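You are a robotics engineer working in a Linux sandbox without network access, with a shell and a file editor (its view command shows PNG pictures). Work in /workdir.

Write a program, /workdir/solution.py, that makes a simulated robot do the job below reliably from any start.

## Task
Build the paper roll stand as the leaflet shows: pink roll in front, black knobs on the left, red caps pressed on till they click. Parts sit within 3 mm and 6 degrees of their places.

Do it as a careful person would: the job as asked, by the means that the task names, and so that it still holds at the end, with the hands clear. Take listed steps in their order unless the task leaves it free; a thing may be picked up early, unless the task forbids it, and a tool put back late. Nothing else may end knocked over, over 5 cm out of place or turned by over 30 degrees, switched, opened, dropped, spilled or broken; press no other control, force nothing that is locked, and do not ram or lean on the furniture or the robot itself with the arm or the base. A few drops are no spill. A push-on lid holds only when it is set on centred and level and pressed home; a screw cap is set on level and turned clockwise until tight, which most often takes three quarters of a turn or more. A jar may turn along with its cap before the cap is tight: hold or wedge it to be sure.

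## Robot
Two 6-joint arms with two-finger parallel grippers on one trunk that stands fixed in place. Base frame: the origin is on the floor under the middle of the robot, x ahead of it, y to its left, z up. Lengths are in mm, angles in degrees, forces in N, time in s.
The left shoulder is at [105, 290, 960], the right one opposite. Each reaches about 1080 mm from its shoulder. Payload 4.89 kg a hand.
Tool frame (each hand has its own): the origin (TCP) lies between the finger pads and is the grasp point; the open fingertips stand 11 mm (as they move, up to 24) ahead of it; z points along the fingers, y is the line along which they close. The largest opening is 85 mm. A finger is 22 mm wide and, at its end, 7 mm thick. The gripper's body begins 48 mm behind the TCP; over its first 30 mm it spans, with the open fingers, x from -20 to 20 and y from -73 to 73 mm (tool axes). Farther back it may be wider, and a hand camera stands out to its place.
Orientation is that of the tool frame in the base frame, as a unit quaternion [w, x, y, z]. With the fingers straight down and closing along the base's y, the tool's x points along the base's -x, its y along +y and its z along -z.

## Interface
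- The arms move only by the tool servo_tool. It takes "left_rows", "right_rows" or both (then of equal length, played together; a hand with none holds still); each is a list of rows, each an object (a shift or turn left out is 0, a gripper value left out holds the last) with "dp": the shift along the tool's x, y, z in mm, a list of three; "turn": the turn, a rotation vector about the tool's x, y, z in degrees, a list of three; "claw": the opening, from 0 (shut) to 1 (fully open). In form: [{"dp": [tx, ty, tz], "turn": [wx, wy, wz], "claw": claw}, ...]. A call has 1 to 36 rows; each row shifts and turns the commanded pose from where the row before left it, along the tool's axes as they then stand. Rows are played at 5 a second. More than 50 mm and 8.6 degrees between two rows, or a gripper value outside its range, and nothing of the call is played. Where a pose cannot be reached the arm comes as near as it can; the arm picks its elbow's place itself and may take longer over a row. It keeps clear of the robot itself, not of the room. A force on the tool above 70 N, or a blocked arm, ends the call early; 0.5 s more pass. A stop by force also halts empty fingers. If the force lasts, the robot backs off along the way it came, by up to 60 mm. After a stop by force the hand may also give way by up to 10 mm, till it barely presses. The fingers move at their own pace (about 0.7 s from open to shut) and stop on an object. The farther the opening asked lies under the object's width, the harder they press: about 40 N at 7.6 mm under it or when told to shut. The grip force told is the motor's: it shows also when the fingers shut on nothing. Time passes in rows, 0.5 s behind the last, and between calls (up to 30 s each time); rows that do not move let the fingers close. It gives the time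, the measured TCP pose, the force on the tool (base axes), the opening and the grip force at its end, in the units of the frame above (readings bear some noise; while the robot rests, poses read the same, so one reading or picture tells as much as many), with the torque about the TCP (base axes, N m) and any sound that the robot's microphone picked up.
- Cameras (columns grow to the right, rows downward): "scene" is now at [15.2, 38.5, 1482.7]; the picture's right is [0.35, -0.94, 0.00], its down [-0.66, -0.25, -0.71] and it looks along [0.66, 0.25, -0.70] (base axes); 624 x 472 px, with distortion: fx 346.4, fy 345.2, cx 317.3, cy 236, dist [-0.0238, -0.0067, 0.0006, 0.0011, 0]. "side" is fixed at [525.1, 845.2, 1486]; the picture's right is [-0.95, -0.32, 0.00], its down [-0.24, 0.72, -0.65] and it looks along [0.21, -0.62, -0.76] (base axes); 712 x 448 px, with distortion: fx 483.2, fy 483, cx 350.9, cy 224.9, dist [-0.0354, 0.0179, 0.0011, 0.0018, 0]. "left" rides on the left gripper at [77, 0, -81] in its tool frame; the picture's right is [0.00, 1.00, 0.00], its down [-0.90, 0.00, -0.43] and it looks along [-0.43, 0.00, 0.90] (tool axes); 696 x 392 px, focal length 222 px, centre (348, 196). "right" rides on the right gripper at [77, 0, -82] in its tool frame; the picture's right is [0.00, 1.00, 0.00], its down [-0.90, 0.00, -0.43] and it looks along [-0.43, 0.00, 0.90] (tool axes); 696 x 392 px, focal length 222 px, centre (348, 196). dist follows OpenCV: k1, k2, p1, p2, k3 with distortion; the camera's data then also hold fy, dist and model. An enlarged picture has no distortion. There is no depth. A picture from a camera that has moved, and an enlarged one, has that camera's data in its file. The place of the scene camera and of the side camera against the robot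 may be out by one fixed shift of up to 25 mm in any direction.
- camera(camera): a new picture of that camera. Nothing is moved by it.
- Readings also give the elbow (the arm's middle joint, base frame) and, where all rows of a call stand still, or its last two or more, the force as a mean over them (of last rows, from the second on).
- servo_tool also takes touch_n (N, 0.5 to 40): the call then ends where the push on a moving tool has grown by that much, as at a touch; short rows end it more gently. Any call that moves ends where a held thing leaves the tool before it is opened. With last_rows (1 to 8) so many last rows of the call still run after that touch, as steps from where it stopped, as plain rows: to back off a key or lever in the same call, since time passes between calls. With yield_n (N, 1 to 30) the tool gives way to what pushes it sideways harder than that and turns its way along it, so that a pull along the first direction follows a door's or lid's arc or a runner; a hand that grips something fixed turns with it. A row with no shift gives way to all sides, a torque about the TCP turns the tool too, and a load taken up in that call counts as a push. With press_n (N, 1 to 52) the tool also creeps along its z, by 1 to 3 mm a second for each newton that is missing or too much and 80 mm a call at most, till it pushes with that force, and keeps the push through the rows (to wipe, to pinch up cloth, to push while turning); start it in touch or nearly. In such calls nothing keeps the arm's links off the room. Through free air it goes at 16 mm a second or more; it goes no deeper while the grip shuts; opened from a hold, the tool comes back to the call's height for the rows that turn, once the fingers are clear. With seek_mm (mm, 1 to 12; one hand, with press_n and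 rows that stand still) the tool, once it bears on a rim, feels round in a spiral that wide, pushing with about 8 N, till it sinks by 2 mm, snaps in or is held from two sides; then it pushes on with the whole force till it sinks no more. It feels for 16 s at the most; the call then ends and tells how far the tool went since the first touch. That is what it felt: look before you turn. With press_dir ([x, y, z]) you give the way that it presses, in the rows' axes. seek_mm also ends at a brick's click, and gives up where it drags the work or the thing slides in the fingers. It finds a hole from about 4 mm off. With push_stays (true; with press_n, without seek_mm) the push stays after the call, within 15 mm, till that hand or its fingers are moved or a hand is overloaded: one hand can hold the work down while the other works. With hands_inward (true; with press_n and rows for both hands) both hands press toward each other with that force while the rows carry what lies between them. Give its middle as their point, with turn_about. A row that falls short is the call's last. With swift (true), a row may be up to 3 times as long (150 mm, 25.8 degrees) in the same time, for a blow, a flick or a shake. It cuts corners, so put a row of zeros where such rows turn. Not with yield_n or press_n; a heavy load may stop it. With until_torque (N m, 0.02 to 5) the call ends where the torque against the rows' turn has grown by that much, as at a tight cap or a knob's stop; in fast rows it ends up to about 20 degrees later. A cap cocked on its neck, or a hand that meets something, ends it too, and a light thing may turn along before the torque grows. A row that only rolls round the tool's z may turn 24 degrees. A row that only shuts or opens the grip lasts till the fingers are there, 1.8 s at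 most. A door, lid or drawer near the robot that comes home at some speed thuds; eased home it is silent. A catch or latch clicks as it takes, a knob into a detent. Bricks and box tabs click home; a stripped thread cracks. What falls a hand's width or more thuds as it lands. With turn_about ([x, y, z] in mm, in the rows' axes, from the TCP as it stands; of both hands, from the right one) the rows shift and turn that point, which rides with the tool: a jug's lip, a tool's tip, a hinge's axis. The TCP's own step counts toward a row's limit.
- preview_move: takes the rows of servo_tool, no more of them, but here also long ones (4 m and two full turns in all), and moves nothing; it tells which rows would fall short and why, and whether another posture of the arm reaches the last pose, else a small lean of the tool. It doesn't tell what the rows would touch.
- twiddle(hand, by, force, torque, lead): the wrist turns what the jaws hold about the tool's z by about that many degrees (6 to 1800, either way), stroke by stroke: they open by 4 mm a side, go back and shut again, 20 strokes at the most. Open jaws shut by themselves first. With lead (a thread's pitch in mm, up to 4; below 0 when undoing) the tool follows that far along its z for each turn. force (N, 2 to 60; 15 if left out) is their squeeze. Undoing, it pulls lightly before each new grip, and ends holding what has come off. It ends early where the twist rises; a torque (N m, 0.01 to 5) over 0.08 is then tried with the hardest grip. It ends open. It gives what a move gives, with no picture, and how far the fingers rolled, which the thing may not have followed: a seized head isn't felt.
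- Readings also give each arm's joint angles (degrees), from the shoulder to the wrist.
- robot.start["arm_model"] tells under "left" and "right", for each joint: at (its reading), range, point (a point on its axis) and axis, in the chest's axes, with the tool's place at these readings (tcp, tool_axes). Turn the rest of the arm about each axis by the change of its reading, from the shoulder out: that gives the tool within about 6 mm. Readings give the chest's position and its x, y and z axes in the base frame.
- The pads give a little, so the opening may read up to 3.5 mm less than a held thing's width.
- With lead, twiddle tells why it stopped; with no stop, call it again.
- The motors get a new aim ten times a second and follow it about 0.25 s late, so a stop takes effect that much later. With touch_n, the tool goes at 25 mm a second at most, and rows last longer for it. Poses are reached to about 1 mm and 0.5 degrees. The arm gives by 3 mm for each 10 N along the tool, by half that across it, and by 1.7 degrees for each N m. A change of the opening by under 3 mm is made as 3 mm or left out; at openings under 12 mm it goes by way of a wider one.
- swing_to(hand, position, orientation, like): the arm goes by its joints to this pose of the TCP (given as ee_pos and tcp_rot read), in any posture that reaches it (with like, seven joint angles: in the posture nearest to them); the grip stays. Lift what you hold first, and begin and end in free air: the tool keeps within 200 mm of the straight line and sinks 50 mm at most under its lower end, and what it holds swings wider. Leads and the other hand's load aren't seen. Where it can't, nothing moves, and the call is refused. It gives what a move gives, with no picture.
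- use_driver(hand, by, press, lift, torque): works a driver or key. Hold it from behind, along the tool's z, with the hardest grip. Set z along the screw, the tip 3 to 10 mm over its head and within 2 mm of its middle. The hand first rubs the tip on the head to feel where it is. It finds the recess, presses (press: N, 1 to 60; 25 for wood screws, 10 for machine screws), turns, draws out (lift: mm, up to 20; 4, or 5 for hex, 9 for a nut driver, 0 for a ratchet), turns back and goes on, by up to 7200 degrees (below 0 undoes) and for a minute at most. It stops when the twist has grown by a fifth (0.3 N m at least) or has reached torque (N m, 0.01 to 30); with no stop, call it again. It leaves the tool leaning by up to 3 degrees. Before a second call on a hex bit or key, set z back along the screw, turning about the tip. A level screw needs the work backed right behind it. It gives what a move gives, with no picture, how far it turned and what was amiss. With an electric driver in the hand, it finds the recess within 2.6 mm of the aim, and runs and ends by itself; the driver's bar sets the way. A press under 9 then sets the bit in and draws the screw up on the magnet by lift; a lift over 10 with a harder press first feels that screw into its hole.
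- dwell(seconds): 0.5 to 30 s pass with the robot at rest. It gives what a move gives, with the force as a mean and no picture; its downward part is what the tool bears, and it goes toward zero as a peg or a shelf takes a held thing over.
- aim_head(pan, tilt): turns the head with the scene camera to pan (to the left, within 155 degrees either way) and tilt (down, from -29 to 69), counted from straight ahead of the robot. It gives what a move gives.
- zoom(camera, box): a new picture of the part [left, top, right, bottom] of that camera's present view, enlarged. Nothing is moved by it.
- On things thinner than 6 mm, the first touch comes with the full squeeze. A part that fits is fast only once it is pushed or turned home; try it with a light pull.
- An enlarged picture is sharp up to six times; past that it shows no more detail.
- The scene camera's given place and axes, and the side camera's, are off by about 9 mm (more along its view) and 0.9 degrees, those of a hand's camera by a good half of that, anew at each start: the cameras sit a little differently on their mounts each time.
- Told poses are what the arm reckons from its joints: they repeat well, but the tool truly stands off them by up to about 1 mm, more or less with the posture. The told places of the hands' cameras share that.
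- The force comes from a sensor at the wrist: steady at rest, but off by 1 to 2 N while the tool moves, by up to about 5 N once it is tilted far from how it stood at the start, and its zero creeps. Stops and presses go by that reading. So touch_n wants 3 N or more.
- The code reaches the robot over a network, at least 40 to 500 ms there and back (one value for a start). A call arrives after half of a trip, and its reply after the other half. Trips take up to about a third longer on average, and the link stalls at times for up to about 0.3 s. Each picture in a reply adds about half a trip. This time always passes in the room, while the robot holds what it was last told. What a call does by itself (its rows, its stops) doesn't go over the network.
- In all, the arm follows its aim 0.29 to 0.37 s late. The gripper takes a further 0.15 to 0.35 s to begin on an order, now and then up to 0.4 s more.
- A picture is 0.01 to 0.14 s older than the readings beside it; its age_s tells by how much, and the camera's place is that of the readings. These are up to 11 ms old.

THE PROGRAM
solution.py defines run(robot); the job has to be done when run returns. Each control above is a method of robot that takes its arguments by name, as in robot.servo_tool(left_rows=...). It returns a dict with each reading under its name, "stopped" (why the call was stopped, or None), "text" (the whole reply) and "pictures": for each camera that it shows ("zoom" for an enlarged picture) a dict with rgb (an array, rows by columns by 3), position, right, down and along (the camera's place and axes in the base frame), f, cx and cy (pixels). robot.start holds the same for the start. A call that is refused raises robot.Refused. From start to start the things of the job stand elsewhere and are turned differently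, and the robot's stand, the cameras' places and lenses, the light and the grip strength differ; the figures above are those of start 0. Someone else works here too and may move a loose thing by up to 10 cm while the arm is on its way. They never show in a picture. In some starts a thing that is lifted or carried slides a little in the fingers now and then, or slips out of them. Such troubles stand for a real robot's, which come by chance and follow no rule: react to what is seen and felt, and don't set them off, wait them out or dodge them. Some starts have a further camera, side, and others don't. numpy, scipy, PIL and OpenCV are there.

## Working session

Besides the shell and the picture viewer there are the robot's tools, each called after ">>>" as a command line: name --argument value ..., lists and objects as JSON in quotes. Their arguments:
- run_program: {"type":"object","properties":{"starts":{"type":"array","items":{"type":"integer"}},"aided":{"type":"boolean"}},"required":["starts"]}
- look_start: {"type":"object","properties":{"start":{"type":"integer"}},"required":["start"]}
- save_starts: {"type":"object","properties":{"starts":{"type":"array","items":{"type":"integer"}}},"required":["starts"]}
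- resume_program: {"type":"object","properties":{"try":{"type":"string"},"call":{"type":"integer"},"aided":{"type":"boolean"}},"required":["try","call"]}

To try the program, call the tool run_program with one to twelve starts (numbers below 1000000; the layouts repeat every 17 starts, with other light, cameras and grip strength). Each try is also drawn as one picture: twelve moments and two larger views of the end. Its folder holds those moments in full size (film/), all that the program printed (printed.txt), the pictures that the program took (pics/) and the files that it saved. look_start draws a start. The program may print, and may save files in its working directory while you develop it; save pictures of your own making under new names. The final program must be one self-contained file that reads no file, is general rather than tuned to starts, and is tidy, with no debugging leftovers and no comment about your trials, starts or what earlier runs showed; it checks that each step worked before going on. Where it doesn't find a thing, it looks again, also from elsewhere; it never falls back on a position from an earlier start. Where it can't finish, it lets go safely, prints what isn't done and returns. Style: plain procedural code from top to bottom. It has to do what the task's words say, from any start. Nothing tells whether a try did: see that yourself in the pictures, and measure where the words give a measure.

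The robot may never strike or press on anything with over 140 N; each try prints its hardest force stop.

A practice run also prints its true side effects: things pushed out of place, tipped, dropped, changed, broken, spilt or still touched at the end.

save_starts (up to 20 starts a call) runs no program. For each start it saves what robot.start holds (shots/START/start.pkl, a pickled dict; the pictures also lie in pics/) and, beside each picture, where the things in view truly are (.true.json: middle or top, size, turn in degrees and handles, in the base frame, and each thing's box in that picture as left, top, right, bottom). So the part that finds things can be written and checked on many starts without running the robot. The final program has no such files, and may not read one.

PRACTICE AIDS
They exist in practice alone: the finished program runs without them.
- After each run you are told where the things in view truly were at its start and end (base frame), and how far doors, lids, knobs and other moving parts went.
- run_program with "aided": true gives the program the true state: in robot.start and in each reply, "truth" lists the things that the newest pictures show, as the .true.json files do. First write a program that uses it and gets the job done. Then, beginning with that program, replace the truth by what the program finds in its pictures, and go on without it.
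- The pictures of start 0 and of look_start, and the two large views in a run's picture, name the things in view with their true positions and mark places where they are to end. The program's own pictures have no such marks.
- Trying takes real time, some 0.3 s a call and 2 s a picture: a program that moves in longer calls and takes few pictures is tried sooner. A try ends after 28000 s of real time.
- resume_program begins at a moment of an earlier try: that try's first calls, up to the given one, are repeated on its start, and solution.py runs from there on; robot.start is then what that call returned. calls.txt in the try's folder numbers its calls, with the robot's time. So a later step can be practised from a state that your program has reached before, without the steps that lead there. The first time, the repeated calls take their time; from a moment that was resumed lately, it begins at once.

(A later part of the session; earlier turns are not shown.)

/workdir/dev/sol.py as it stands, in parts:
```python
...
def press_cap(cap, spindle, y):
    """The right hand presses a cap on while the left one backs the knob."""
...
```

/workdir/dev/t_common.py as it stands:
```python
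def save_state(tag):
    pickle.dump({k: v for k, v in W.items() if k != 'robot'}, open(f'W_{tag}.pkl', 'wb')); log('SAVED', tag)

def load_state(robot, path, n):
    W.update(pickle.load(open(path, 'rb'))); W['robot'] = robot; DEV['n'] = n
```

```bash
cd /workdir && cat src/e_looking.py src/f_handling.py
```

```text
# ---------------------------------------------------------------- keeping track of the parts

KIT = (('base', ['base']), ('bar', ['bar 1', 'bar 2']), ('pink', ['pink roll']), ('side', ['side 1', 'side 2']),
       ('brown', ['brown roll']), ('spindle', ['spindle 1', 'spindle 2']), ('cap', ['cap 1', 'cap 2']))
KIND = {name: kind for kind, names in KIT for name in names}


def pose_of(name):
    return W['parts'][name]['T']


def middle_of(name):
    return apply(pose_of(name), np.mean(BOUNDS[KIND[name]], 0))


def set_stand(T):
    """Enters a new pose of the base; the parts that are built in go along."""
    change = T @ inv(pose_of('base'))
    for name in ['base', *W['built']]:
        W['parts'][name]['T'] = change @ pose_of(name)


def view_pose(hand, target, height, aside=0.0):
    """A free pose of the hand whose camera looks down at the target from about that height."""
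    out = unit((target - shoulder(hand)) * [1, 1, 0])
    for lift, lean, swing in itertools.product((0, 50, 110), (0, 12, 25, 38), (0, -35, 35)):
        ahead = turn(Z, aside + swing)[:3, :3] @ out
        across = np.cross(Z, ahead)
        T = turn(np.cross(Z, out), -lean) @ frame([0, 0, 0], -Z, across)
        sight = T[:3, :3] @ unit([-0.25, 0, 1])
        T[:3, 3] = target - sight * (height + lift) / -sight[2] - T[:3, :3] @ MOUNT[:3, 3]
        if spare_reach(hand, T) > 10 and clearance(hand, T, 85, W[hand]['load']) > 20:
            return T
    raise Trouble(f'the {hand} hand has no place to look from')


def look_from_above(hand, target, height, aside=0.0):
    travel(hand, view_pose(hand, np.asarray(target, float), height, aside), 85)
    return snap(hand)


def track(name, views, freedom=ON_TABLE, far=15, angle=6):
    """Corrects a part's pose from the views; false if it is not seen near where it was."""
    kind = KIND[name]
    shape = 'stand' if name == 'base' else kind
    T, agree = fit_widely(shape, pose_of(name), views, freedom, [name], shift(middle_of(name)), far, angle)
    log('track', name, (inv(pose_of(name)) @ T)[:3, 3], rotvec(inv(pose_of(name)) @ T), agree, 'view', views[0].get('id'))  # DEV
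    if agree < GOOD_FIT[kind]:
        return False
    if name == 'base':
        set_stand(T)
    else:
        W['parts'][name]['T'] = T
    return True


def track_in_hand(hand, name, views):
    """Measures how a part lies between the fingers."""
    arm, kind = W[hand], KIND[name]
    T, agree = fit_widely(kind, pose_of(name), views, np.eye(6)[[0, 2, 4]], [name], arm['T'], 15, 15)
    change = inv(arm['T']) @ T @ inv(arm['load'][name])
    log('in hand', name, change[:3, 3], rotvec(change), agree, 'view', views[0].get('id'))  # DEV
    for held in arm['load']:
        arm['load'][held] = change @ arm['load'][held]
        W['parts'][held]['T'] = arm['T'] @ arm['load'][held]
    return agree


def mark_surroundings():
    """Keeps the hands off the rests, the leaflet behind the base and whatever stands beside the kit."""
    parts, table = W['parts'], W['table frame']
    for rest, names, height in (('rest', KIT[5][1], 22), ('cradle', ['pink roll', 'brown roll'], 35)):
        if rest not in parts and all(name in parts for name in names):
            middle = np.mean([middle_of(name) for name in names], 0)
            parts[rest] = {'kind': rest, 'T': shift(*middle[:2], W['table']) @ turn(Z, heading(pose_of(names[0])[:, 0]))}
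    parts['leaflet'] = {'kind': 'leaflet', 'T': table @ shift(0, 140, 0)}
    points = np.vstack([apply(inv(table) @ p['T'], SKIN[p['kind']]) for p in parts.values() if p['kind'] in EDGES])
    low, high = W.get('extent', (points.min(0), points.max(0)))
    low, high = W['extent'] = np.minimum(low, points.min(0)), np.maximum(high, points.max(0))
    parts['things on the right'] = {'kind': 'neighbours', 'T': table @ shift(high[0] + 70, 0, 0)}
    parts['things on the left'] = {'kind': 'neighbours', 'T': table @ shift(low[0] - 120, 0, 0) @ turn(Z, 180)}


def label_brightness(T, views):
    """How much brighter the middle of the front face is than its flanks, in the view that shows it best."""
    patch = np.array([(x, -100, z) for x in np.arange(-24, 25, 4) for z in (14, 17, 20)], float)
    best = None
    for view in views:
        spots = [apply(T, patch + [x, 0, 0]) for x in (0, -66, 66)]
        facing = unit(view['T'][:3, 3] - spots[0].mean(0)) @ -T[:3, 1]
        seen = ~hidden(view, spots[0], ['base'])
        if facing > 0.2 and seen.mean() > 0.5:
            blue = [sample(view, view['image'], project(view, s)[0])[:, 2] / W[view['hand']]['white'][2] for s in spots]
            best = max(best or (0, 0), (facing, np.percentile(blue[0][seen], 70) - np.median(blue[1:])))
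    log('label', best)  # DEV


def find_front(hand, views):
    """Turns the base's frame so that the face with the label is its front."""
    for attempt in range(4):
        stand = pose_of('base')
        marks = [label_brightness(stand @ turn(Z, a), views) for a in (0, 180)]
        for k in (0, 1):
            if marks[k] is not None and marks[k] > 0.15:
                return set_stand(stand @ turn(Z, 180 * k))
        if attempt > 0 and marks.count(None) == 1:
            return set_stand(stand @ turn(Z, 180 * marks.index(None)))
        unseen = [stand[:3, 3] + 230 * s * stand[:3, 1] for s, mark in zip(BOTH, marks) if mark is None or attempt > 1]
        spot = min(unseen or [stand[:3, 3]], key=lambda p: norm(p - shoulder(hand)))
        views = views + [look_from_above(hand, spot, 230)]
    raise Trouble('the label on the base was not found')


def find_base_roughly():
    """The base as the head camera shows it, turning the head if need be."""
    picture = W['robot'].start['pictures']['scene']
    for pan in (None, 0, 40, -40, 80, -80):
        if pan is not None:
            call('aim_head', pan=pan, tilt=42)
            picture = call('camera', camera='scene')['pictures']['scene']
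        view = make_view(picture)
        view['white'] = table_white([view])
        if search('base', ['base'], [view], [450, 0], 750, step=6):
            return W['parts'].pop('base')['T']
    raise Trouble('the base was not found')


def table_frame(base):
    """At the base, square to it, with y away from the robot."""
    away = heading(base[:3, 3])
    return shift(*base[:2, 3], W['table']) @ turn(Z, away + wrap(heading(base[:3, 0]) - away, 90) - 90)


def park(hand):
    travel(hand, frame(shoulder(hand) + [400, 0, 140], -Z, Y), 85)


def survey():
    """Finds the whole kit and gives the hand that is to build it."""
    rough = find_base_roughly()
    hand = min(HANDS, key=lambda h: norm(rough[:3, 3] - shoulder(h)))
    park(other(hand))
    for h in HANDS:
        for _ in range(3):
            if calibrate_camera(h):
                break
            slide(h, shift(-40, 0, 20) @ W[h]['aim'])
        else:
            raise Trouble(f'the {h} camera does not show the fingers')
    table, views = table_frame(rough), []
    spots = [(-260, -100, 230), (0, -100, 230), (200, -100, 230)]
    for more in (spots, [(-330, -180, 220), (330, -180, 220)], [(-130, -220, 260), (130, -220, 260), (0, -30, 300)]):
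        for spot in more:
            travel(hand, drawn_in(hand, frame(apply(table, spot), -Z, -table[:3, 0]), 20), 85)
            views.append(snap(hand))
        W[hand]['white'] = table_white(views)
        for kind, names in KIT:
            missing = [name for name in names if name not in W['parts']]
            if missing and search(kind, missing, views, table[:3, 3], 520) == ['base']:
                W['parts']['base']['T'] = fit('base', pose_of('base'), views, ON_LEVEL)[0]
                W['table'] = pose_of('base')[2, 3]
                log('table', W['table'])  # DEV
        if all(name in W['parts'] for name in KIND):
            break
    else:
        raise Trouble('not found: ' + ', '.join(name for name in KIND if name not in W['parts']))
    for name in KIND:
        track(name, views, ON_LEVEL if 'roll' in name else ON_TABLE)
    W['table frame'] = table_frame(pose_of('base'))
    W['hull'] = ConvexHull(np.vstack([apply(pose_of(name), SKIN[KIND[name]])[:, :2] for name in KIND])).equations
    mark_surroundings()
    find_front(hand, views)
    return hand


# ---------------------------------------------------------------- gripping, seating and dragging

def pinch(width, pad_middle, z, y, cost):
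    """A grip (the tool's pose in the part's frame) both ways round, by a spot 12 mm behind the fingertips."""
    origin = np.array(pad_middle, float) - unit(z) * (fingertip(width) - 12)
    return [(frame(origin, z, s * np.array(y, float)), cost) for s in BOTH]


def leaning(angle, toward):
    """Downward, leaning by that angle toward a level direction."""
    return np.sin(np.radians(angle)) * np.array(toward, float) - np.cos(np.radians(angle)) * Z


def side_grips():
    return [grip for lean in (0, -12, 12, -24, 24, -36, 36) for y in (0, -12, 12) for z, cost in ((76, 0), (84, 2))
            for grip in pinch(20, (0, y, z), leaning(lean, Y), X, abs(lean) / 8 + abs(y) / 6 + cost)]


def bar_grips():
    return [grip for lean in (0, -15, 15, -30, 30) for x in (0, -20, 20, -40, 40)
            for grip in pinch(12, (x, 0, 16.5 + abs(lean) / 9), leaning(lean, X), Y, abs(lean) / 6 + abs(x) / 12)]


def roll_grips(name):
    """Grips from above, however the roll is turned about its axis."""
    W['parts'][name]['T'] = shift(middle_of(name)) @ turn(Z, heading(pose_of(name)[:, 0]))
    return [(turn(X, swing) @ G, cost + abs(swing) / 5) for swing in (0, -10, 10, -20, 20)
            for lean in (0, -12, 12, -24, 24, -36, 36) for x in (0, -20, 20) for deep, extra in ((8, 0), (5, 2))
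            for G, cost in pinch(52, (x, 0, (12 - deep) * np.cos(np.radians(lean))), leaning(lean, X), Y,
                                 abs(lean) / 8 + abs(x) / 10 + extra)]


def spindle_grips(name):
    """Grips on the shaft, next to the knob."""
    W['parts'][name]['T'] = frame(pose_of(name)[:3, 3], np.cross(pose_of(name)[:3, 0], np.cross(Z, pose_of(name)[:3, 0])),
                                  np.cross(Z, pose_of(name)[:3, 0]))
    return [(turn(X, swing) @ G, cost + abs(swing) / 5) for swing in (0, -15, 15, -30, 30)
            for G, cost in pinch(16, (16, 0, 4), -Z, Y, 0)]


def cap_grips():
    """Grips at a slant, so that the cap can be taken standing and pressed on lying."""
    grips = []
    for slant, cost in ((40, 0), (30, 1.5), (50, 1.5)):
        sin, cos = np.sin(np.radians(slant)), np.cos(np.radians(slant))
        z = np.array([-cos, 0, -sin])
        pair = pinch(26, np.array([3.5 + 11 * sin, 0, -11 * cos]) - 12 * z, z, Y, cost)
        grips += [(G, cost + 3 * (G[2, 0] < 0)) for G, cost in pair]
    return grips


def reach_cost(hand, T, lift=45):
    """What it costs to work at T and just above it; infinite if that is out of reach."""
    spare, roll = posture(hand, T)[:2]
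    spare = min(spare, posture(hand, shift(0, 0, lift) @ T)[0])
    if spare < 8 or abs(roll) > 160:
        return np.inf
    return max(0, 35 - spare) / 8 + max(0, abs(roll) - 100) / 20 + abs(roll) / 200


def choose_grip(hand, name, grips, goals, skip=(), starts=None):
    """The best grip that takes a part from where it lies to one of the goals: grip, start, goal and opening."""
    width, skip = WIDTH[KIND[name]], [name, *skip]
    options = []
    for G, cost in grips:
        takes = [(reach_cost(hand, T @ G), T) for T in starts or [pose_of(name)]]
        takes = [take for take in takes if take[0] < np.inf]
        puts = [(reach_cost(hand, T @ G) + extra, T) for T, extra in goals] if takes else []
        options += [(cost + a + b, G, start, goal) for a, start in takes for b, goal in puts if b < np.inf]
    best, known = (np.inf,), {}

    def room(T):
        key = T.round(2).tobytes()
        if key not in known:
            known[key] = clearance(hand, T, width + 5, skip, 8)
        return known[key]

    for cost, G, start, goal in sorted(options, key=lambda option: option[0]):
        if cost > best[0]:
            break
        if room(start @ G) > -1 and room(goal @ G) > -1:
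            cost += 2 * (max(0, 3 - room(start @ G)) + max(0, 2 - room(goal @ G)))
            if cost < best[0]:
                best = cost, G, start, goal, width + 5 + np.clip(room(start @ G) - 1, 0, 6)
    log('grip', name, len(options), *([best[0], best[1][:3, 3], 'z', (best[2] @ best[1])[:3, 2], 'room', room(best[2] @ best[1]), room(best[3] @ best[1])] if best[1:] else ['none']))  # DEV
    return best[1:] or None


def raised(hand, T, height):
    return drawn_in(hand, shift(0, 0, height) @ T, 3)


def close_on(hand, width):
    set_fingers(hand, max(0, width - 9))
    log('closed', W[hand]['opening'], 'F', W[hand]['force'], W['reply'][hand + '_grip_force'])  # DEV
    if not width - 4 < W[hand]['opening'] < width + 2:
        raise Trouble('the grip missed')


def let_go(hand, gap=6.0, height=50):
    """Opens the fingers a little and lifts them off."""
    set_fingers(hand, W[hand]['opening'] + gap)
    W[hand]['load'] = {}
    slide(hand, raised(hand, W[hand]['aim'], height), 15)


def pick_up(hand, name, plan, width=None, riders=()):
    """Takes a part as plan() says, after a last look at it; gives the goal that the plan chose."""
    kind = KIND[name]
    for _ in range(5):
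        choice = plan()
        if choice is None:
            raise Trouble(f'{name} cannot be gripped where it lies')
        G, start, goal, opening = choice
        W['parts'][name]['T'] = start
        travel(hand, raised(hand, start @ G, 55), 60 if kind in ('side', 'bar', 'spindle') else 85)
        if not track(name, [snap(hand)], ON_TABLE):
            find_again(hand, name)
        elif apart(start, pose_of(name))[0] < 4:
            break
    else:
        raise Trouble(f'{name} does not stay where it is seen')
    grip = pose_of(name) @ G
    slide(hand, raised(hand, grip, 42), opening=opening)
    if slide(hand, grip, 5, touch_n=6) and apart(W[hand]['T'], grip)[0] > 3:
        raise Trouble(f'the fingers met something on their way to {name}')
    close_on(hand, width or WIDTH[kind])
    in_hand = inv(W[hand]['T']) @ pose_of(name)
    centred = inv(G) @ inv(pose_of(name)) @ W[hand]['T']
    W[hand]['load'] = {held: shift(0, (inv(G) @ inv(in_hand))[1, 3], 0) @ inv(W[hand]['T']) @ pose_of(held)
                       for held in (name, *riders)}
    before = W[hand]['force']  # DEV
    if slide(hand, raised(hand, grip, 40), 10):
        raise Trouble(f'{name} was lost while it was lifted')
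    log('lifted', name, 'F', W[hand]['force'], W['reply'][hand + '_wrist_torque'])  # DEV
    return goal


def tool_for(hand, name, T):
    return T @ inv(W[hand]['load'][name])


def seat(hand, name, place, depth):
    """Lowers the held part by that depth into its place on the stand, feeling for the way in if need be."""
    def goal(height):
        return tool_for(hand, name, pose_of('base') @ shift(0, 0, height) @ place)

    travel(hand, goal(depth + 20))
    views = [snap(hand)]
    if not track('base', views):
        raise Trouble('the base has moved')
    track_in_hand(hand, name, views)
    slide(hand, goal(depth + 4), 10)
    slide(hand, goal(-5), 3, touch_n=5)
    log('seat', name, (inv(place) @ inv(pose_of('base')) @ pose_of(name))[:3, 3])  # DEV
    for _ in range(2):
        if (W[hand]['T'] - goal(0))[2, 3] < 2:
            return
        down = W[hand]['T'][:3, :3].T @ -Z
        play(hand, [W[hand]['aim']] * 3, press_n=10, seek_mm=4, press_dir=down.tolist())
        log('seek', name, (inv(place) @ inv(pose_of('base')) @ pose_of(name))[:3, 3])  # DEV
    if (W[hand]['T'] - goal(0))[2, 3] > 2:
        raise Trouble(f'{name} does not go into its place')


def find_again(hand, name):
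    raise Trouble(f'{name} is lost')
```

```bash
cd /workdir && cat src/g_stand.py src/h_rolls.py src/y_dev.py
```

```text
# ---------------------------------------------------------------- moving the stand within reach

FORK_SLANT = 31  # between a bar and the line of the fingers when both touch it


def footprint_gaps(poses):
    """For each pose of the base, its distance from the things that lie round it."""
    things = [apply(p['T'], SKIN[p['kind']]) for name, p in W['parts'].items() if name not in ['base', *W['built']]]
    points = np.vstack(things)
    points = points[(points[:, 2] < W['table'] + 45) & (norm(points - pose_of('base')[:3, 3], axis=1) < 480)]
    points = points[np.unique(np.floor(points[:, :2] / 6) @ [1, 1000], return_index=True)[1]]
    return np.array([(abs(apply(inv(T), points)[:, :2]) - [115, 100]).max(1).min() for T in poses])


def handles(angle):
    """Holds for moving the stand, in its frame: (tool pose, cost, opening, width to shut on or None).

    To slide it, the fingers pinch a bar or the rim.  A pinch does not bear the twist that turning takes,
    so for that the open fingers straddle a bar at a slant, like a fork.
    """
    bars = [inv(pose_of('base')) @ pose_of(name) for name in W['built'] if KIND[name] == 'bar']
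    if angle:
        slant = turn(Z, np.sign(angle) * (90 - FORK_SLANT - 5))
        return [(shift(T[:3, 3] + [x, 0, 0]) @ slant @ G, abs(x) / 30, 60, None) for T in bars for x in (0, -12, 12)
                for G, _ in pinch(60, (0, 0, 9), -Z, Y, 0)]
    if bars:
        return [(T @ G, cost, 24, 12) for T in bars for lean in (0, -20, 20) for x in (0, -30, 30)
                for G, cost in pinch(12, (x, 0, 11), leaning(lean, X), Y, abs(lean) / 10 + abs(x) / 30)]
    return [(G, cost, 32, 21.5) for s in BOTH for lean in (0, -15, 15) for y in (0, -45, 45) for G, cost in
            pinch(21.5, (104.2 * s, y, 24.5 + abs(lean) / 7), leaning(lean, Y), X, abs(lean) / 8 + abs(y) / 20)]


def choose_handle(hand, start, goal, angle):
    path = [start] + spaced(start, goal, 25)
    options = []
    for G, cost, opening, width in handles(angle):
        if abs(np.diff([posture(hand, T @ G)[1] for T in path])).max() < 90:
            options.append((cost + max(reach_cost(hand, T @ G) for T in path), G, opening, width))
    for cost, G, opening, width in sorted(options, key=lambda option: option[0]):
        if cost < np.inf and clearance(hand, pose_of('base') @ G, opening, (), 8) > 0.5:
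            return G, opening, width
    return None


def drag(hand, to=None, angle=0):
    """Slides the stand's middle to a place, or turns the stand about its middle."""
    def goal():
        return pose_of('base') @ turn(Z, angle) if angle else shift(to - pose_of('base')[:3, 3]) @ pose_of('base')

    for _ in range(3):
        start = pose_of('base')
        handle = choose_handle(hand, start, goal(), angle)
        if handle is None:
            raise Trouble('there is no hold on the stand')
        G, opening, width = handle
        log('drag', start[:2, 3], heading(start[:, 0]), '->', to, angle, 'grip', G[:3, 3], G[:3, 2])  # DEV
        travel(hand, raised(hand, start @ G, 75), 60)
        look_at_stand(hand)
        if apart(start, pose_of('base'))[0] < 6:
            break
    grip = pose_of('base') @ G
    slide(hand, raised(hand, grip, 40), opening=opening)
    if slide(hand, grip, 5, touch_n=6) and apart(W[hand]['T'], grip)[0] > 3:
        raise Trouble('the fingers met something on their way to the stand')
    if width:
        close_on(hand, width)
    else:
        G = G @ turn(Z, -np.sign(angle) * 5)
    end = goal() @ turn(Z, 3 * np.sign(angle))
    poses = [T @ G for T in spaced(pose_of('base'), end, 10)]
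    for _ in range(25):
        batch, poses = poses[:12], poses[12:]
        if play(hand, batch, loaded=True):
            poses = batch[np.argmin([sum(apart(T, W[hand]['T'])) for T in batch]) + 1:] + poses
        log('   dragging', W[hand]['force'], W['reply'][hand + '_wrist_torque'], W[hand]['opening'], *apart(W[hand]['T'], W[hand]['aim']))  # DEV
        if not poses or norm(W[hand]['force']) > 35:
            break
    pose = W[hand]['T'] @ inv(G)
    set_stand(shift(*pose[:2, 3], W['table']) @ turn(Z, heading(pose[:, 0])))
    eased = W[hand]['T'] @ turn(Z, np.sign(angle) * 5)
    if play(hand, [eased], loaded=True):
        play(hand, [eased], loaded=True)
    let_go(hand, 12 if width else 0, 75)
    set_fingers(hand, 60)
    look_at_stand(hand)


def stand_moves(hand, goal):
    """Free moves that take the stand to the goal: a slide, a turn and a slide, as far as they are needed."""
    start = pose_of('base')
    angle = wrap(heading(goal[:, 0]) - heading(start[:, 0]))
    spots = [start[:3, 3]] + [goal[:3, 3] + [x, y, 0] for x in range(-60, 61, 20) for y in range(-60, 61, 20)]
    spots.sort(key=lambda p: 1.5 * norm(p - goal[:3, 3]) + norm(p - start[:3, 3]))
    least = min(6, footprint_gaps([start])[0] - 1)
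    for spot in spots[:30] if abs(angle) > 3 else [goal[:3, 3]]:
        A, B = shift(spot - start[:3, 3]) @ start, shift(spot - goal[:3, 3]) @ goal
        legs = [(start, A, 0, least), (A, B, angle, 18), (B, goal, 0, 6)]
        legs = [leg for leg in legs if max(apart(*leg[:2])) > 3]
        if all(footprint_gaps(spaced(a, b, 12)).min() > gap and choose_handle(hand, a, b, turning)
               for a, b, turning, gap in legs):
            return [(b[:3, 3], turning) for a, b, turning, gap in legs]
    return None


def shortfall(T, needs):
    """How badly the hands reach what they need with the stand at T; needs are (hand, tool poses on the stand)."""
    worst = 0
    for hand, tools in needs:
        worst = max(worst, min(reach_cost(hand, T @ G) + cost for G, cost in tools))
        if worst == np.inf:
            break
    return worst


def bring_within_reach(hand, needs, facing=False):
    """Slides the stand, no farther than it takes, to where the needs are in reach and, if asked, it faces the robot."""
    table = W['table frame']
    for _ in range(4):
        start = pose_of('base')
        yaw = heading((inv(table) @ start)[:, 0])
        if shortfall(start, needs) < 6 and not (facing and abs(yaw) > 35):
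            return True
        here = (inv(table) @ start)[:3, 3]
        yaws = [0, -15, 15, -30, 30] + [yaw] * int(abs(yaw) < 30) if facing else [yaw]
        spots = [(x, y) for x in range(-180, 181, 15) for y in range(30, int(W['extent'][0][1]) + 85, -15)]
        efforts = [(np.hypot(x - here[0], y - here[1]) / 40 + abs(wrap(a - yaw)) / 15 + facing * abs(a) / 30, x, y, a)
                   for x, y in spots for a in yaws]
        goals = [(effort, table @ shift(x, y, 0) @ turn(Z, a)) for effort, x, y, a in sorted(efforts)]
        gaps = footprint_gaps([start] + [T for _, T in goals])
        ranked = []
        for (effort, T), gap in zip(goals, gaps[1:]):
            if gap > 10 and (len(ranked) < 30 or effort < ranked[29][0]):
                ranked.append((effort + shortfall(T, needs) + max(0, 45 - gap) / 10, T))
                ranked.sort(key=lambda item: item[0])
        moves = next(filter(None, (stand_moves(hand, T) for cost, T in ranked[:30] if cost < np.inf)), None)
        if moves is None:
            break
        for to, angle in moves:
            drag(hand, to, angle)
    return shortfall(pose_of('base'), needs) < np.inf


def look_at_stand(hand):
    """Corrects the pose of the stand from where the hand is, or seeks it from above; gives the views."""
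    views = [snap(hand)]
    if not track('base', views):
        raise Trouble('the stand is lost')
    return views


# ---------------------------------------------------------------- rolls, spindles and caps

KNOB_GAP = 32  # between the knob and the roll while the two are carried


def fingertip_pushes(point, way):
    """Tool poses that put the edge of the shut fingertips at the point, to push along x (way 1) or against it."""
    poses = []
    for (slant, cost), swing in itertools.product(((60, 0), (75, 0.5), (45, 0.5)), (0, 25, 50, -25, 65)):
        sin, cos = np.sin(np.radians(slant)), np.cos(np.radians(slant))
        z = np.array([way * cos, 0, -sin])
        origin = -11 * np.array([way * sin, 0, cos]) - fingertip(0) * z
        for s in BOTH:
            G = frame(origin, z, s * Y)
            poses.append((shift(point) @ turn(X, swing) @ G, cost + abs(swing) / 25 + (way * G[0, 0] > 0)))
    return poses


def best_pose(hand, tools, opening, skip=(), back=np.zeros(3)):
    """Of tool poses in the stand's frame, the best one that is in reach and free, also when drawn back."""
    stand = pose_of('base')
    for cost, G in sorted(((cost + reach_cost(hand, stand @ G, 20), G) for G, cost in tools), key=lambda o: o[0]):
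        if cost < np.inf and all(clearance(hand, stand @ shift(t * back) @ G, opening, skip, 8) > 2 for t in (0, 1)):
            return G
    raise Trouble(f'the {hand} hand cannot get at the stand')


def threading_spots(hand, roll):
    """Poses for a roll on the table, its x pointing the way the spindle goes in, with their costs."""
    lane = np.vstack([skin([box(-330, 110, -16, 16, 8, 40)], 8), skin([box(-120, 70, -45, 45, 8, 60)], 8)])
    table, spots = W['table frame'], []
    for x, y, yaw in itertools.product(range(-400, 401, 25), range(-250, 101, 25), range(0, 360, 30)):
        T = table @ shift(x, y, 26) @ turn(Z, yaw)
        ends = apply(T, [(-65, -30, 0), (-65, 30, 0), (65, -30, 0), (65, 30, 0)])
        if (ends[:, :2] @ W['hull'][:, :2].T + W['hull'][:, 2]).max() < 10:
            grips = [T @ frame((x, 0, 16), -Z, Y) for x in (0, -86, -270)]
            cost = max(min(reach_cost(hand, G), reach_cost(hand, G @ turn(Z, 180))) for G in grips)
            spots.append((cost + np.hypot(x, y) / 200 + abs(wrap(yaw - 90)) / 60, T))
    free = []
    for cost, T in sorted(spots, key=lambda spot: spot[0]):
        if cost == np.inf or len(free) > 5 and cost > free[5][1]:
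            break
        gap = gap_to_parts(apply(T, lane), [roll], 40)
        if gap > 8:
            free.append((T, cost + (40 - gap) / 8))
            free.sort(key=lambda spot: spot[1])
    return free[:6]


def lay_roll_on_table(hand, roll):
    spots = threading_spots(hand, roll)
    goals = [(T @ turn(Z, a), cost) for T, cost in spots for a in (0, 180)]
    goal = pick_up(hand, roll, lambda: choose_grip(hand, roll, roll_grips(roll), goals))
    spot = next(spots[k // 2][0] for k, (T, _) in enumerate(goals) if T is goal)
    travel(hand, tool_for(hand, roll, shift(0, 0, 30) @ goal))
    track_in_hand(hand, roll, [snap(hand)])
    slide(hand, tool_for(hand, roll, shift(0, 0, 8) @ goal), 10)
    slide(hand, tool_for(hand, roll, shift(0, 0, -5) @ goal), 3, touch_n=4)
    let_go(hand, 30, 60)
    W['parts'][roll]['T'] = spot
    track(roll, [snap(hand)])


def thread(hand, roll, spindle):
    """Pushes the spindle through the roll that lies on the table."""
    def goal(gap):
        return pose_of(roll) @ shift(-70 - gap, 0, -0.5)

    pick_up(hand, spindle, lambda: choose_grip(hand, spindle, spindle_grips(spindle), [(goal(215), 0)], [roll]))
    travel(hand, tool_for(hand, spindle, goal(225)))
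    views = [snap(hand)]
    track_in_hand(hand, spindle, views)
    track(roll, views)
    slide(hand, tool_for(hand, spindle, goal(208)), 10)
    for gap in (190, 150, 100, KNOB_GAP):
        stopped = slide(hand, tool_for(hand, spindle, goal(gap)), 5, touch_n=5)
        snap(hand)  # DEV
    let_go(hand, 12, 60)
    set_fingers(hand, 85)
    views = [snap(hand)]
    track(roll, views)
    W['parts'][spindle]['T'] = pose_of(roll) @ shift(-70 - KNOB_GAP, 0, -1.5)
    track(spindle, views)


def hang_roll(hand, roll, spindle, y):
    """Lays the roll between the sides with its spindle in their slots."""
    place = shift(0, y, AXLE_Z + 1.5)
    pick_up(hand, roll, lambda: choose_grip(hand, roll, roll_grips(roll), [(pose_of('base') @ place, 0)], [spindle]),
            riders=[spindle])
    seat(hand, roll, place @ shift(0, 0, -2), 48)
    let_go(hand, 5, 60)
    W['parts'][roll]['T'] = pose_of('base') @ shift(0, y, AXLE_Z - 1.5)
    W['parts'][spindle]['T'] = pose_of('base') @ shift(-70 - KNOB_GAP, y, AXLE_Z)
    W['built'] += [roll, spindle]
    set_fingers(hand, 85)
    views = look_at_stand(hand)
    track(roll, views, ANY_WAY[:3])
    track(spindle, views, ANY_WAY[:3])


def push_spindle_home(hand, spindle, y):
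    G = best_pose(hand, fingertip_pushes((KNOB_X - 20, y, AXLE_Z), 1), 0, [spindle], -20 * X)
    short = KNOB_X - (inv(pose_of('base')) @ pose_of(spindle))[0, 3]
    travel(hand, pose_of('base') @ shift(-short - 8, 0, 0) @ G, 0)
    slide(hand, pose_of('base') @ G, 3, touch_n=6)
    slide(hand, pose_of('base') @ shift(-10, 0, 0) @ G)
    W['parts'][spindle]['T'] = pose_of('base') @ shift(KNOB_X, y, AXLE_Z)


def cap_places(y):
    return [(shift(CAP_X, y, AXLE_Z) @ turn(X, swing), abs(swing) / 20) for swing in (0, 20, 35, -20, 50)]


def cap_needs():
    presses = [(T @ G, a + b) for T, a in cap_places(AXLE_Y)[:3] for G, b in cap_grips()]
    return [('right', presses), ('left', fingertip_pushes((KNOB_X - 20, AXLE_Y, AXLE_Z), 1))]


def nudge_both(targets):
    rows = {hand + '_rows': rows_for(W[hand]['aim'], [T, T, T]) for hand, T in targets.items()}
    reply = call('servo_tool', **rows)
    for hand, T in targets.items():
        W[hand]['aim'] = T
    return reply


def press_cap(cap, spindle, y):
    """The right hand presses a cap on while the left one backs the knob."""
    hand, helper = 'right', 'left'
    stand = pose_of('base')
    goals = [(stand @ T, cost) for T, cost in cap_places(y)]
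    starts = lambda: [shift(pose_of(cap)[:3, 3]) @ turn(Z, a) @ turn(Y, -90) for a in range(0, 360, 20)]
    goal = pick_up(hand, cap, lambda: choose_grip(hand, cap, cap_grips(), goals, [spindle], starts()))
    place = inv(stand) @ goal
    backing = best_pose(helper, fingertip_pushes((KNOB_X - 20, y, AXLE_Z), 1), 0, [spindle], -20 * X)
    travel(helper, pose_of('base') @ shift(-15, 0, 0) @ backing, 0)
    slide(helper, pose_of('base') @ shift(-0.5, 0, 0) @ backing, 3)
    travel(hand, tool_for(hand, cap, pose_of('base') @ shift(32, 0, 0) @ place))
    views = look_at_stand(hand)
    close = [snap(hand, apply(pose_of('base'), [(90, y, AXLE_Z), (150, y, AXLE_Z)]), 22)]
    track_in_hand(hand, cap, close)
    track(spindle, close + views, ANY_WAY[:3])
    axis = pose_of('base')[:3, 0]
    slide(hand, tool_for(hand, cap, pose_of('base') @ shift(18, 0, 0) @ place), 5)
    call('dwell', seconds=0.5)
    home, zero = W[helper]['T'][:3, 3], {h: W[h]['force'] for h in HANDS}
    for k in range(40):
        error = home - W[helper]['T'][:3, 3]
        reply = nudge_both({hand: shift(-1.5 * axis) @ W[hand]['aim'], helper: shift(0.7 * error) @ W[helper]['aim']})
        R = pose_of('base')[:3, :3]
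        log('press', (inv(pose_of('base')) @ pose_of(cap))[:3, 3] - [CAP_X, y, AXLE_Z], 'F', (W[hand]['force'] - zero[hand]) @ R, 'L', (W[helper]['T'][:3, 3] - home) @ R, (W[helper]['force'] - zero[helper]) @ R, W[hand]['opening'])  # DEV
        if 'click' in reply['text'] or reply['stopped'] or (W[hand]['force'] - zero[hand]) @ axis > 50:
            break
    snap(hand, apply(pose_of('base'), [(90, y, AXLE_Z), (150, y, AXLE_Z)]), 22)  # DEV
    nudge_both({hand: W[hand]['T'], helper: shift(-2 * axis) @ W[helper]['T']})
    let_go(hand, 12, 50)
    slide(helper, shift(-15 * axis) @ W[helper]['aim'])
    W['parts'][cap]['T'] = pose_of('base') @ place
    W['built'].append(cap)


import pickle, time  # DEV
DEV = {'views': [], 'log': None, 'tag': ''}  # DEV
np.set_printoptions(suppress=True, precision=2, linewidth=200)  # DEV


def log(*words):  # DEV
    if DEV['log'] is None: DEV['log'] = open('log.txt', 'w')  # DEV
    words = [round(float(w), 2) if isinstance(w, (float, np.floating)) else w for w in words]  # DEV
    print(f"[{W.get('reply', {}).get('t', 0):.0f}|{DEV.get('n', 0)}]", *words, file=DEV['log'], flush=True)  # DEV


def dev_call(control, arguments, reply):  # DEV
    DEV['n'] = DEV.get('n', 0) + 1  # DEV
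    if reply.get('truth'): DEV['truth'] = reply['truth']  # DEV
    extra = [l for l in reply['text'].split('\n') if l and not l.startswith(('t:', 'left_', 'right_', 'chest', 'head pan', 'left joints', 'right joints'))]  # DEV
    if control == 'servo_tool' and (extra or len(arguments) > 1):  # DEV
        h = 'left' if 'left_rows' in arguments else 'right'  # DEV
        log('   ', h, {k: v for k, v in arguments.items() if 'rows' not in k}, W[h]['T'][:3, 3], 'F', W[h]['force'], 'w', W[h]['opening'], ' | '.join(extra).replace('; the commanded pose now lies on the row\'s line, as far along as the tool got', '')[:330])  # DEV


def dev_view(view, rgb):  # DEV
    if DEV.get('off'): return  # DEV
    d = {k: v for k, v in view.items() if k != 'image'}  # DEV
    d.update(png=cv2.imencode('.png', rgb)[1], truth=DEV.get('truth'), parts={n: dict(p) for n, p in W.get('parts', {}).items()}, n=DEV.get('n', 0), table=W.get('table'))  # DEV
    view['id'] = d['id'] = len(DEV['views']); DEV['views'].append(0)  # DEV
    with open('views.pkl', 'ab') as f: pickle.dump(d, f)  # DEV
```

```bash
cd /workdir && for f in dev/build.py dev/t_common.py dev/t_frame.py dev/t_roll.py dev/t_drag.py dev/vt.py; do echo "## $f"; cat $f; done; ls runs; ls runs/013_start17; tail -5 runs/013_start17/calls.txt; head -3 runs/013_start17/calls.txt
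```

```text
## dev/build.py
import sys,glob,re
final='final' in sys.argv
tail=[a for a in sys.argv[1:] if a.endswith('.py')]
files=sorted(f for f in glob.glob('/workdir/src/*.py') if not (tail and f.split('/')[-1].startswith('z_')))
src=''.join(open(f).read() for f in files+tail)
if final:
    src='\n'.join(l for l in src.split('\n') if not l.rstrip().endswith('# DEV'))
    src=re.sub(r'\n{4,}','\n\n\n',src).rstrip('\n')+'\n'
open('/workdir/solution.py','w').write(src)
open('/workdir/dev/sol.py','w').write(src)
compile(src,'solution.py','exec'); print(len(src.split('\n')),'lines')
## dev/t_common.py
def save_state(tag):
    pickle.dump({k: v for k, v in W.items() if k != 'robot'}, open(f'W_{tag}.pkl', 'wb')); log('SAVED', tag)

def load_state(robot, path, n):
    W.update(pickle.load(open(path, 'rb'))); W['robot'] = robot; DEV['n'] = n

## dev/t_frame.py
def start_up(robot):
    W.update(robot=robot, parts={}, built=[], table=740.0, model=robot.start['arm_model'], chest=np.array(robot.start['chest position']))
    for hand in HANDS: W[hand] = {'load': {}, 'samples': 1, 'mount': MOUNT}
    take_in(robot.start)
    for hand in HANDS: W[hand]['aim'] = W[hand]['T']

def build_in(hand, names, places, grips, depth):
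    for place in places:
        goals = [(pose_of('base') @ place @ turn(Z, a), 0) for a in (0, 180)]
        for name in [n for n in names if n not in W['built']]:
            if choose_grip(hand, name, grips, goals): break
        goal = pick_up(hand, name, lambda: choose_grip(hand, name, grips, goals))
        local = place @ turn(Z, 0 if goal is goals[0][0] else 180)
        seat(hand, name, local, depth)
        let_go(hand)
        W['parts'][name]['T'] = pose_of('base') @ local
        W['built'].append(name)
        set_fingers(hand, 60)
        v = [snap(hand)]
        track('base', v); track(name, v, ANY_WAY)
        W['parts'][name]['T'] = pose_of('base') @ local

def run(robot):
    start_up(robot)
    hand = survey()
    build_in(hand, ['side 1', 'side 2'], [shift(s * SIDE_X, 0, SIDE_Z) for s in BOTH], side_grips(), 14)
    build_in(hand, ['bar 1', 'bar 2'], [shift(0, s * BAR_Y, BAR_Z) for s in BOTH], bar_grips(), 20)
    pickle.dump({k: v for k, v in W.items() if k != 'robot'}, open('W.pkl', 'wb'))
## dev/t_roll.py
def run(robot):
    load_state(robot, '/workdir/runs/009_start17/W.pkl', 72)
    hand='left'
    W['hull']=ConvexHull([(620,-80),(620,600),(950,560),(950,-80)]).equations
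    try:
        bring_within_reach(hand, cap_needs(), True); save_state('a')
        for roll, spindle, y in (('pink roll','spindle 2',-34),('brown roll','spindle 1',34)):
            lay_roll_on_table(hand, roll)
            thread(hand, roll, spindle); save_state('b'+roll[0])
            hang_roll(hand, roll, spindle, y)
            push_spindle_home(hand, spindle, y); save_state('c'+roll[0])
    finally:
        pass
## dev/t_drag.py
def run(robot):
    load_state(robot, '/workdir/runs/009_start17/W.pkl', 72)
    hand='left'
    try:
        drag(hand, pose_of('base')[:3,3]+[-70,-45,0])
        drag(hand, angle=90)
        drag(hand, pose_of('base')[:3,3]+[50,0,0])
        drag(hand, pose_of('base')[:3,3]+[-60,0,0])
        drag(hand, angle=-90)
    finally:
        print(''.join(l for l in open('log.txt') if 'touch_n' not in l and 'closed' not in l)[-2000:])
## dev/vt.py
import pickle,sys,glob,numpy as np,cv2
sys.path.insert(0,'/workdir/dev')
import sol
from sol import *
def loadv(run):
    L=[]
    d=run if '/' in run else glob.glob(f'/workdir/runs/{run}*')[0]
    with open(d+'/views.pkl','rb') as f:
        while True:
            try: v=pickle.load(f)
            except EOFError: break
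            L.append(v)
    return L
def opened(v):
    if 'rgb' not in v:
        v['rgb']=cv2.imdecode(v['png'],1); v['image']=cv2.GaussianBlur(v['rgb'].astype(np.float32),(0,0),0.8)
    return v
def draw(v,items=(),s=1.0,gamma=0.8,label=None):
    v=opened(v)
    im=cv2.resize((255*(v['rgb']/255)**gamma).astype(np.uint8),None,fx=s,fy=s,interpolation=cv2.INTER_CUBIC if s>1 else cv2.INTER_AREA)
    for it in items:
        kind,T=it[:2]; col=it[2] if len(it)>2 else (0,255,0)
        P,D=outline(kind,T,v)
        for u in project(v,P)[0]: cv2.circle(im,tuple(np.round(((u+.5)*s-.5)*8).astype(int)),5,col,-1,cv2.LINE_AA,3)
    cv2.putText(im,str(v.get('id','') if label is None else label),(4,16),0,.55,(255,0,0),2)
    return im
def mont(ims,cols,path='/workdir/pics/a.png'):
    h=max(i.shape[0] for i in ims);w=max(i.shape[1] for i in ims)
    out=np.zeros((h*((len(ims)+cols-1)//cols),w*cols,3),np.uint8)
    for k,i in enumerate(ims): out[k//cols*h:k//cols*h+i.shape[0],k%cols*w:k%cols*w+i.shape[1]]=i
    cv2.imwrite(path,out[:,:,::-1])
def truthT(t,table=740):
    c=np.array(t['centre']);n=t['name'];y=t['yaw']
    foot=shift(c[0],c[1],table)
    if n=='roll stand base': return 'base',foot@turn(Z,y)
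    if n=='slotted side': return 'side',foot@turn(Z,y)
    if n=='notched bar': return 'bar',foot@turn(Z,y)
    if n.endswith('paper roll'): return n.split()[0],shift(c)@turn(Z,y+90)
    if n=='spindle cap': return 'cap',foot@turn(Y,-90)
    if n=='spindle':
        return 'spindle',shift(c)@turn(Z,wrap(y,180)-90)@shift(-91,0,0)
    if n=='spindle rest': return 'rest',foot@turn(Z,y+90)
    if n=='roll cradle': return 'cradle',foot@turn(Z,y+90)
    return None,None
002_start0
003_start0
004_start0
005_start0
005_start1
005_start5
005_start8
006_start17
006_start26
007_start26
008_start18
008_start19
008_start21
008_start25
008_start28
008_start31
009_start17
010_start17
011_start17
012_start17
013_start17
W_a.pkl
W_bb.pkl
W_bp.pkl
W_cb.pkl
W_cp.pkl
calls.txt
film
film.png
log.txt
pics
printed.txt
solution.py
views.pkl
190 412.5 s camera
191 415.3 s servo_tool
192 416.8 s servo_tool
193 419.2 s servo_tool
194 420.8 s servo_tool
1 4.6 s servo_tool
2 5.0 s zoom
3 5.9 s zoom
```

View /workdir/runs/013_start17/film.png

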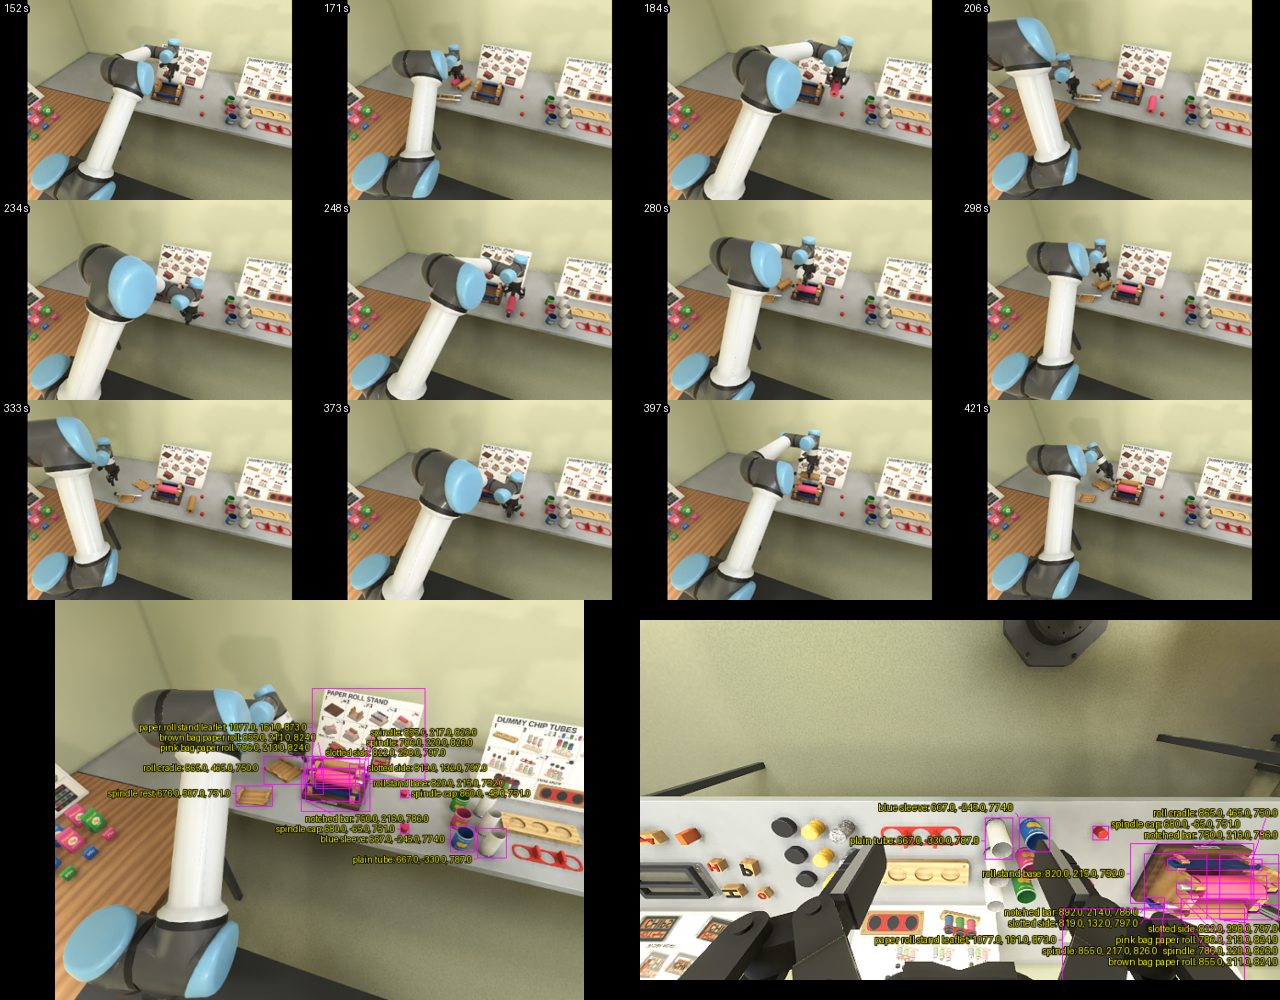

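View /workdir/start0/pics/000_scene.png

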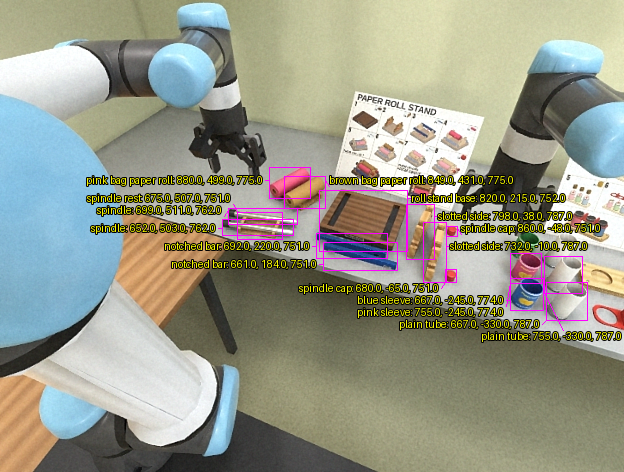

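```bash
cd /workdir && cat runs/013_start17/log.txt | cut -c1-260 | tail -50
```

```text
[245|114] grip pink roll 267 0.53 [ 0.    0.   12.43] z [ 0.  0. -1.] room 8 8
[248|116] track pink roll [-0.41 -0.05  0.  ] [ 0.    0.   -0.11] 0.8 view 10
[253|118]     left {'touch_n': 6} [742.6  23.1 778.6] F [0.4 0.4 0.5] w 63.3 
[256|119] closed 50.7 F [-0.2  0.9  0.5] 44.6
[258|120] lifted pink roll F [ 0.   1.1 -2.8] [-0.14, 0.01, -0.01]
[266|124] track base [-0.1   0.55  0.  ] [0.   0.   0.03] 0.91 view 11
[266|124] in hand pink roll [-0.21 -0.   -0.12] [-0.   -0.03 -0.  ] 0.91 view 11
[274|126]     left {'touch_n': 5} [788.5 215.7 838.1] F [ 0.2  0.1 -1.8] w 50.7 stopped in row 19 (left hand): the force on the tool changed by as much as was asked
[274|126] seat pink roll [0.33 1.13 0.22]
[280|130] track base [-0.06 -0.36  0.  ] [ 0.    0.   -0.03] 0.88 view 12
[280|130] track pink roll [ 0.54 -0.22 -0.46] [ 0.  0. -0.] 0.85 view 12
[280|130] track spindle 2 [ 1.11 -0.58 -0.47] [ 0.  0. -0.] 0.62 view 12
[286|133]     left {'touch_n': 6} [789.6 352.7 841.8] F [0.9 2.9 0. ] w 0.0 
[288|134] SAVED cp
[288|134] grip brown roll 2513 2.9 [ 0.    0.   12.43] z [ 0.  0. -1.] room 7.94 8
[298|136] track brown roll [ 0.27 -0.32  0.  ] [0.   0.   0.15] 0.82 view 13
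[303|138]     left {'touch_n': 6} [849.6 431.1 786.1] F [-0.1  0.5  0.5] w 62.9 
[306|139] closed 51.7 F [0.1 0.7 0.7] 37.1
[308|140] lifted brown roll F [-0.4 -0.2 -2.7] [0.06, -0.04, -0.02]
[318|144] in hand brown roll [-0.29  0.   -0.02] [-0.    0.02 -0.  ] 0.85 view 14
[322|146]     left {'touch_n': 4} [741.6  16.8 777.4] F [-0.5  0.8  1.5] w 51.7 stopped in row 5 (left hand): the force on the tool changed by as much as was asked
[326|149] track brown roll [0.13 1.71 0.  ] [ 0.    0.   -0.14] 0.86 view 15
[326|149] grip spindle 1 9 1.03 [16.    0.   16.28] z [ 0.  0. -1.] room 3.95 8
[335|153] track spindle 1 [-0.35 -0.42  0.  ] [0.   0.   0.08] 0.65 view 16
[340|155]     left {'touch_n': 6} [686.9 585.3 777.5] F [0.  0.6 0.5] w 23.9 
[342|156] closed 16.0 F [0.  0.7 0.3] 36.5
[345|157] lifted spindle 1 F [ 0.2  0.7 -1.1] [-0.04, 0.06, 0.0]
[355|161] in hand spindle 1 [-1.78  0.    1.44] [-0.    0.94 -0.  ] 0.69 view 17
[355|161] track brown roll [ 0. -0.  0.] [ 0.  0. -0.] 0.0 view 17
[359|163]     left {'touch_n': 5} [495.9  25.2 781.2] F [-0.1  1.1 -1.4] w 15.6 
[362|165]     left {'touch_n': 5} [535.8  24.  781.6] F [-0.4  0.8 -0.5] w 15.6 
[366|167]     left {'touch_n': 5} [587.   22.7 781.5] F [-0.9 -0.1 -1.2] w 15.6 
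[370|169]     left {'touch_n': 5} [654.9  21.7 781.6] F [-0.2  0.5 -0.6] w 15.6 
[378|174] track brown roll [4.39 1.26 0.  ] [0.   0.   0.47] 0.84 view 22
[378|174] track spindle 1 [-4.63 -0.18  0.  ] [0.   0.   0.17] 0.65 view 22
[378|174] SAVED bb
[378|174] grip brown roll 235 2.52 [ 0.    2.16 12.24] z [-0.   -0.17 -0.98] room 8 2.52
[380|176] track brown roll [0.72 0.36 0.  ] [0.  0.  0.2] 0.84 view 23
[386|178]     left {'touch_n': 6} [747.3  22.8 777.7] F [-0.1  0.6  0.4] w 63.3 
[388|179] closed 51.7 F [-1.   0.8 -0.3] 43.9
[390|180] lifted brown roll F [-0.3  0.7 -3.9] [-0.1, -0.03, 0.01]
[398|184] track base [0.1 0.3 0. ] [0.   0.   0.19] 0.85 view 24
[398|184] in hand brown roll [ 0.76 -0.   -1.58] [ 0.   -1.63  0.  ] 0.77 view 24
[406|186]     left {'touch_n': 5} [857.5 213.  836.9] F [-0.1  0.2 -2. ] w 51.7 stopped in row 19 (left hand): the force on the tool changed by as much as was asked
[406|186] seat brown roll [0.68 0.34 0.98]
[412|190] track base [-0.07 -0.05  0.  ] [ 0.    0.   -0.23] 0.85 view 25
[412|190] track brown roll [1.05 0.54 0.05] [0. 0. 0.] 0.81 view 25
[412|190] track spindle 1 [-3.36  0.63 -0.04] [0. 0. 0.] 0.83 view 25
[419|193]     left {'touch_n': 6} [857.8 350.2 841. ] F [-0.3  2.7 -0.6] w 0.0 
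[421|194] SAVED cb
```

```bash
cd /workdir && cat > dev/t_cap.py <<'E'
def run(robot):
    load_state(robot, '/workdir/runs/013_start17/W_cb.pkl', 194)
    try:
        press_cap('cap 1', 'spindle 2', -34); save_state('d')
        press_cap('cap 2', 'spindle 1', 34); save_state('e')
    finally:
        pass
E
python dev/build.py dev/t_common.py dev/t_cap.py
```

```text
1508 lines
```

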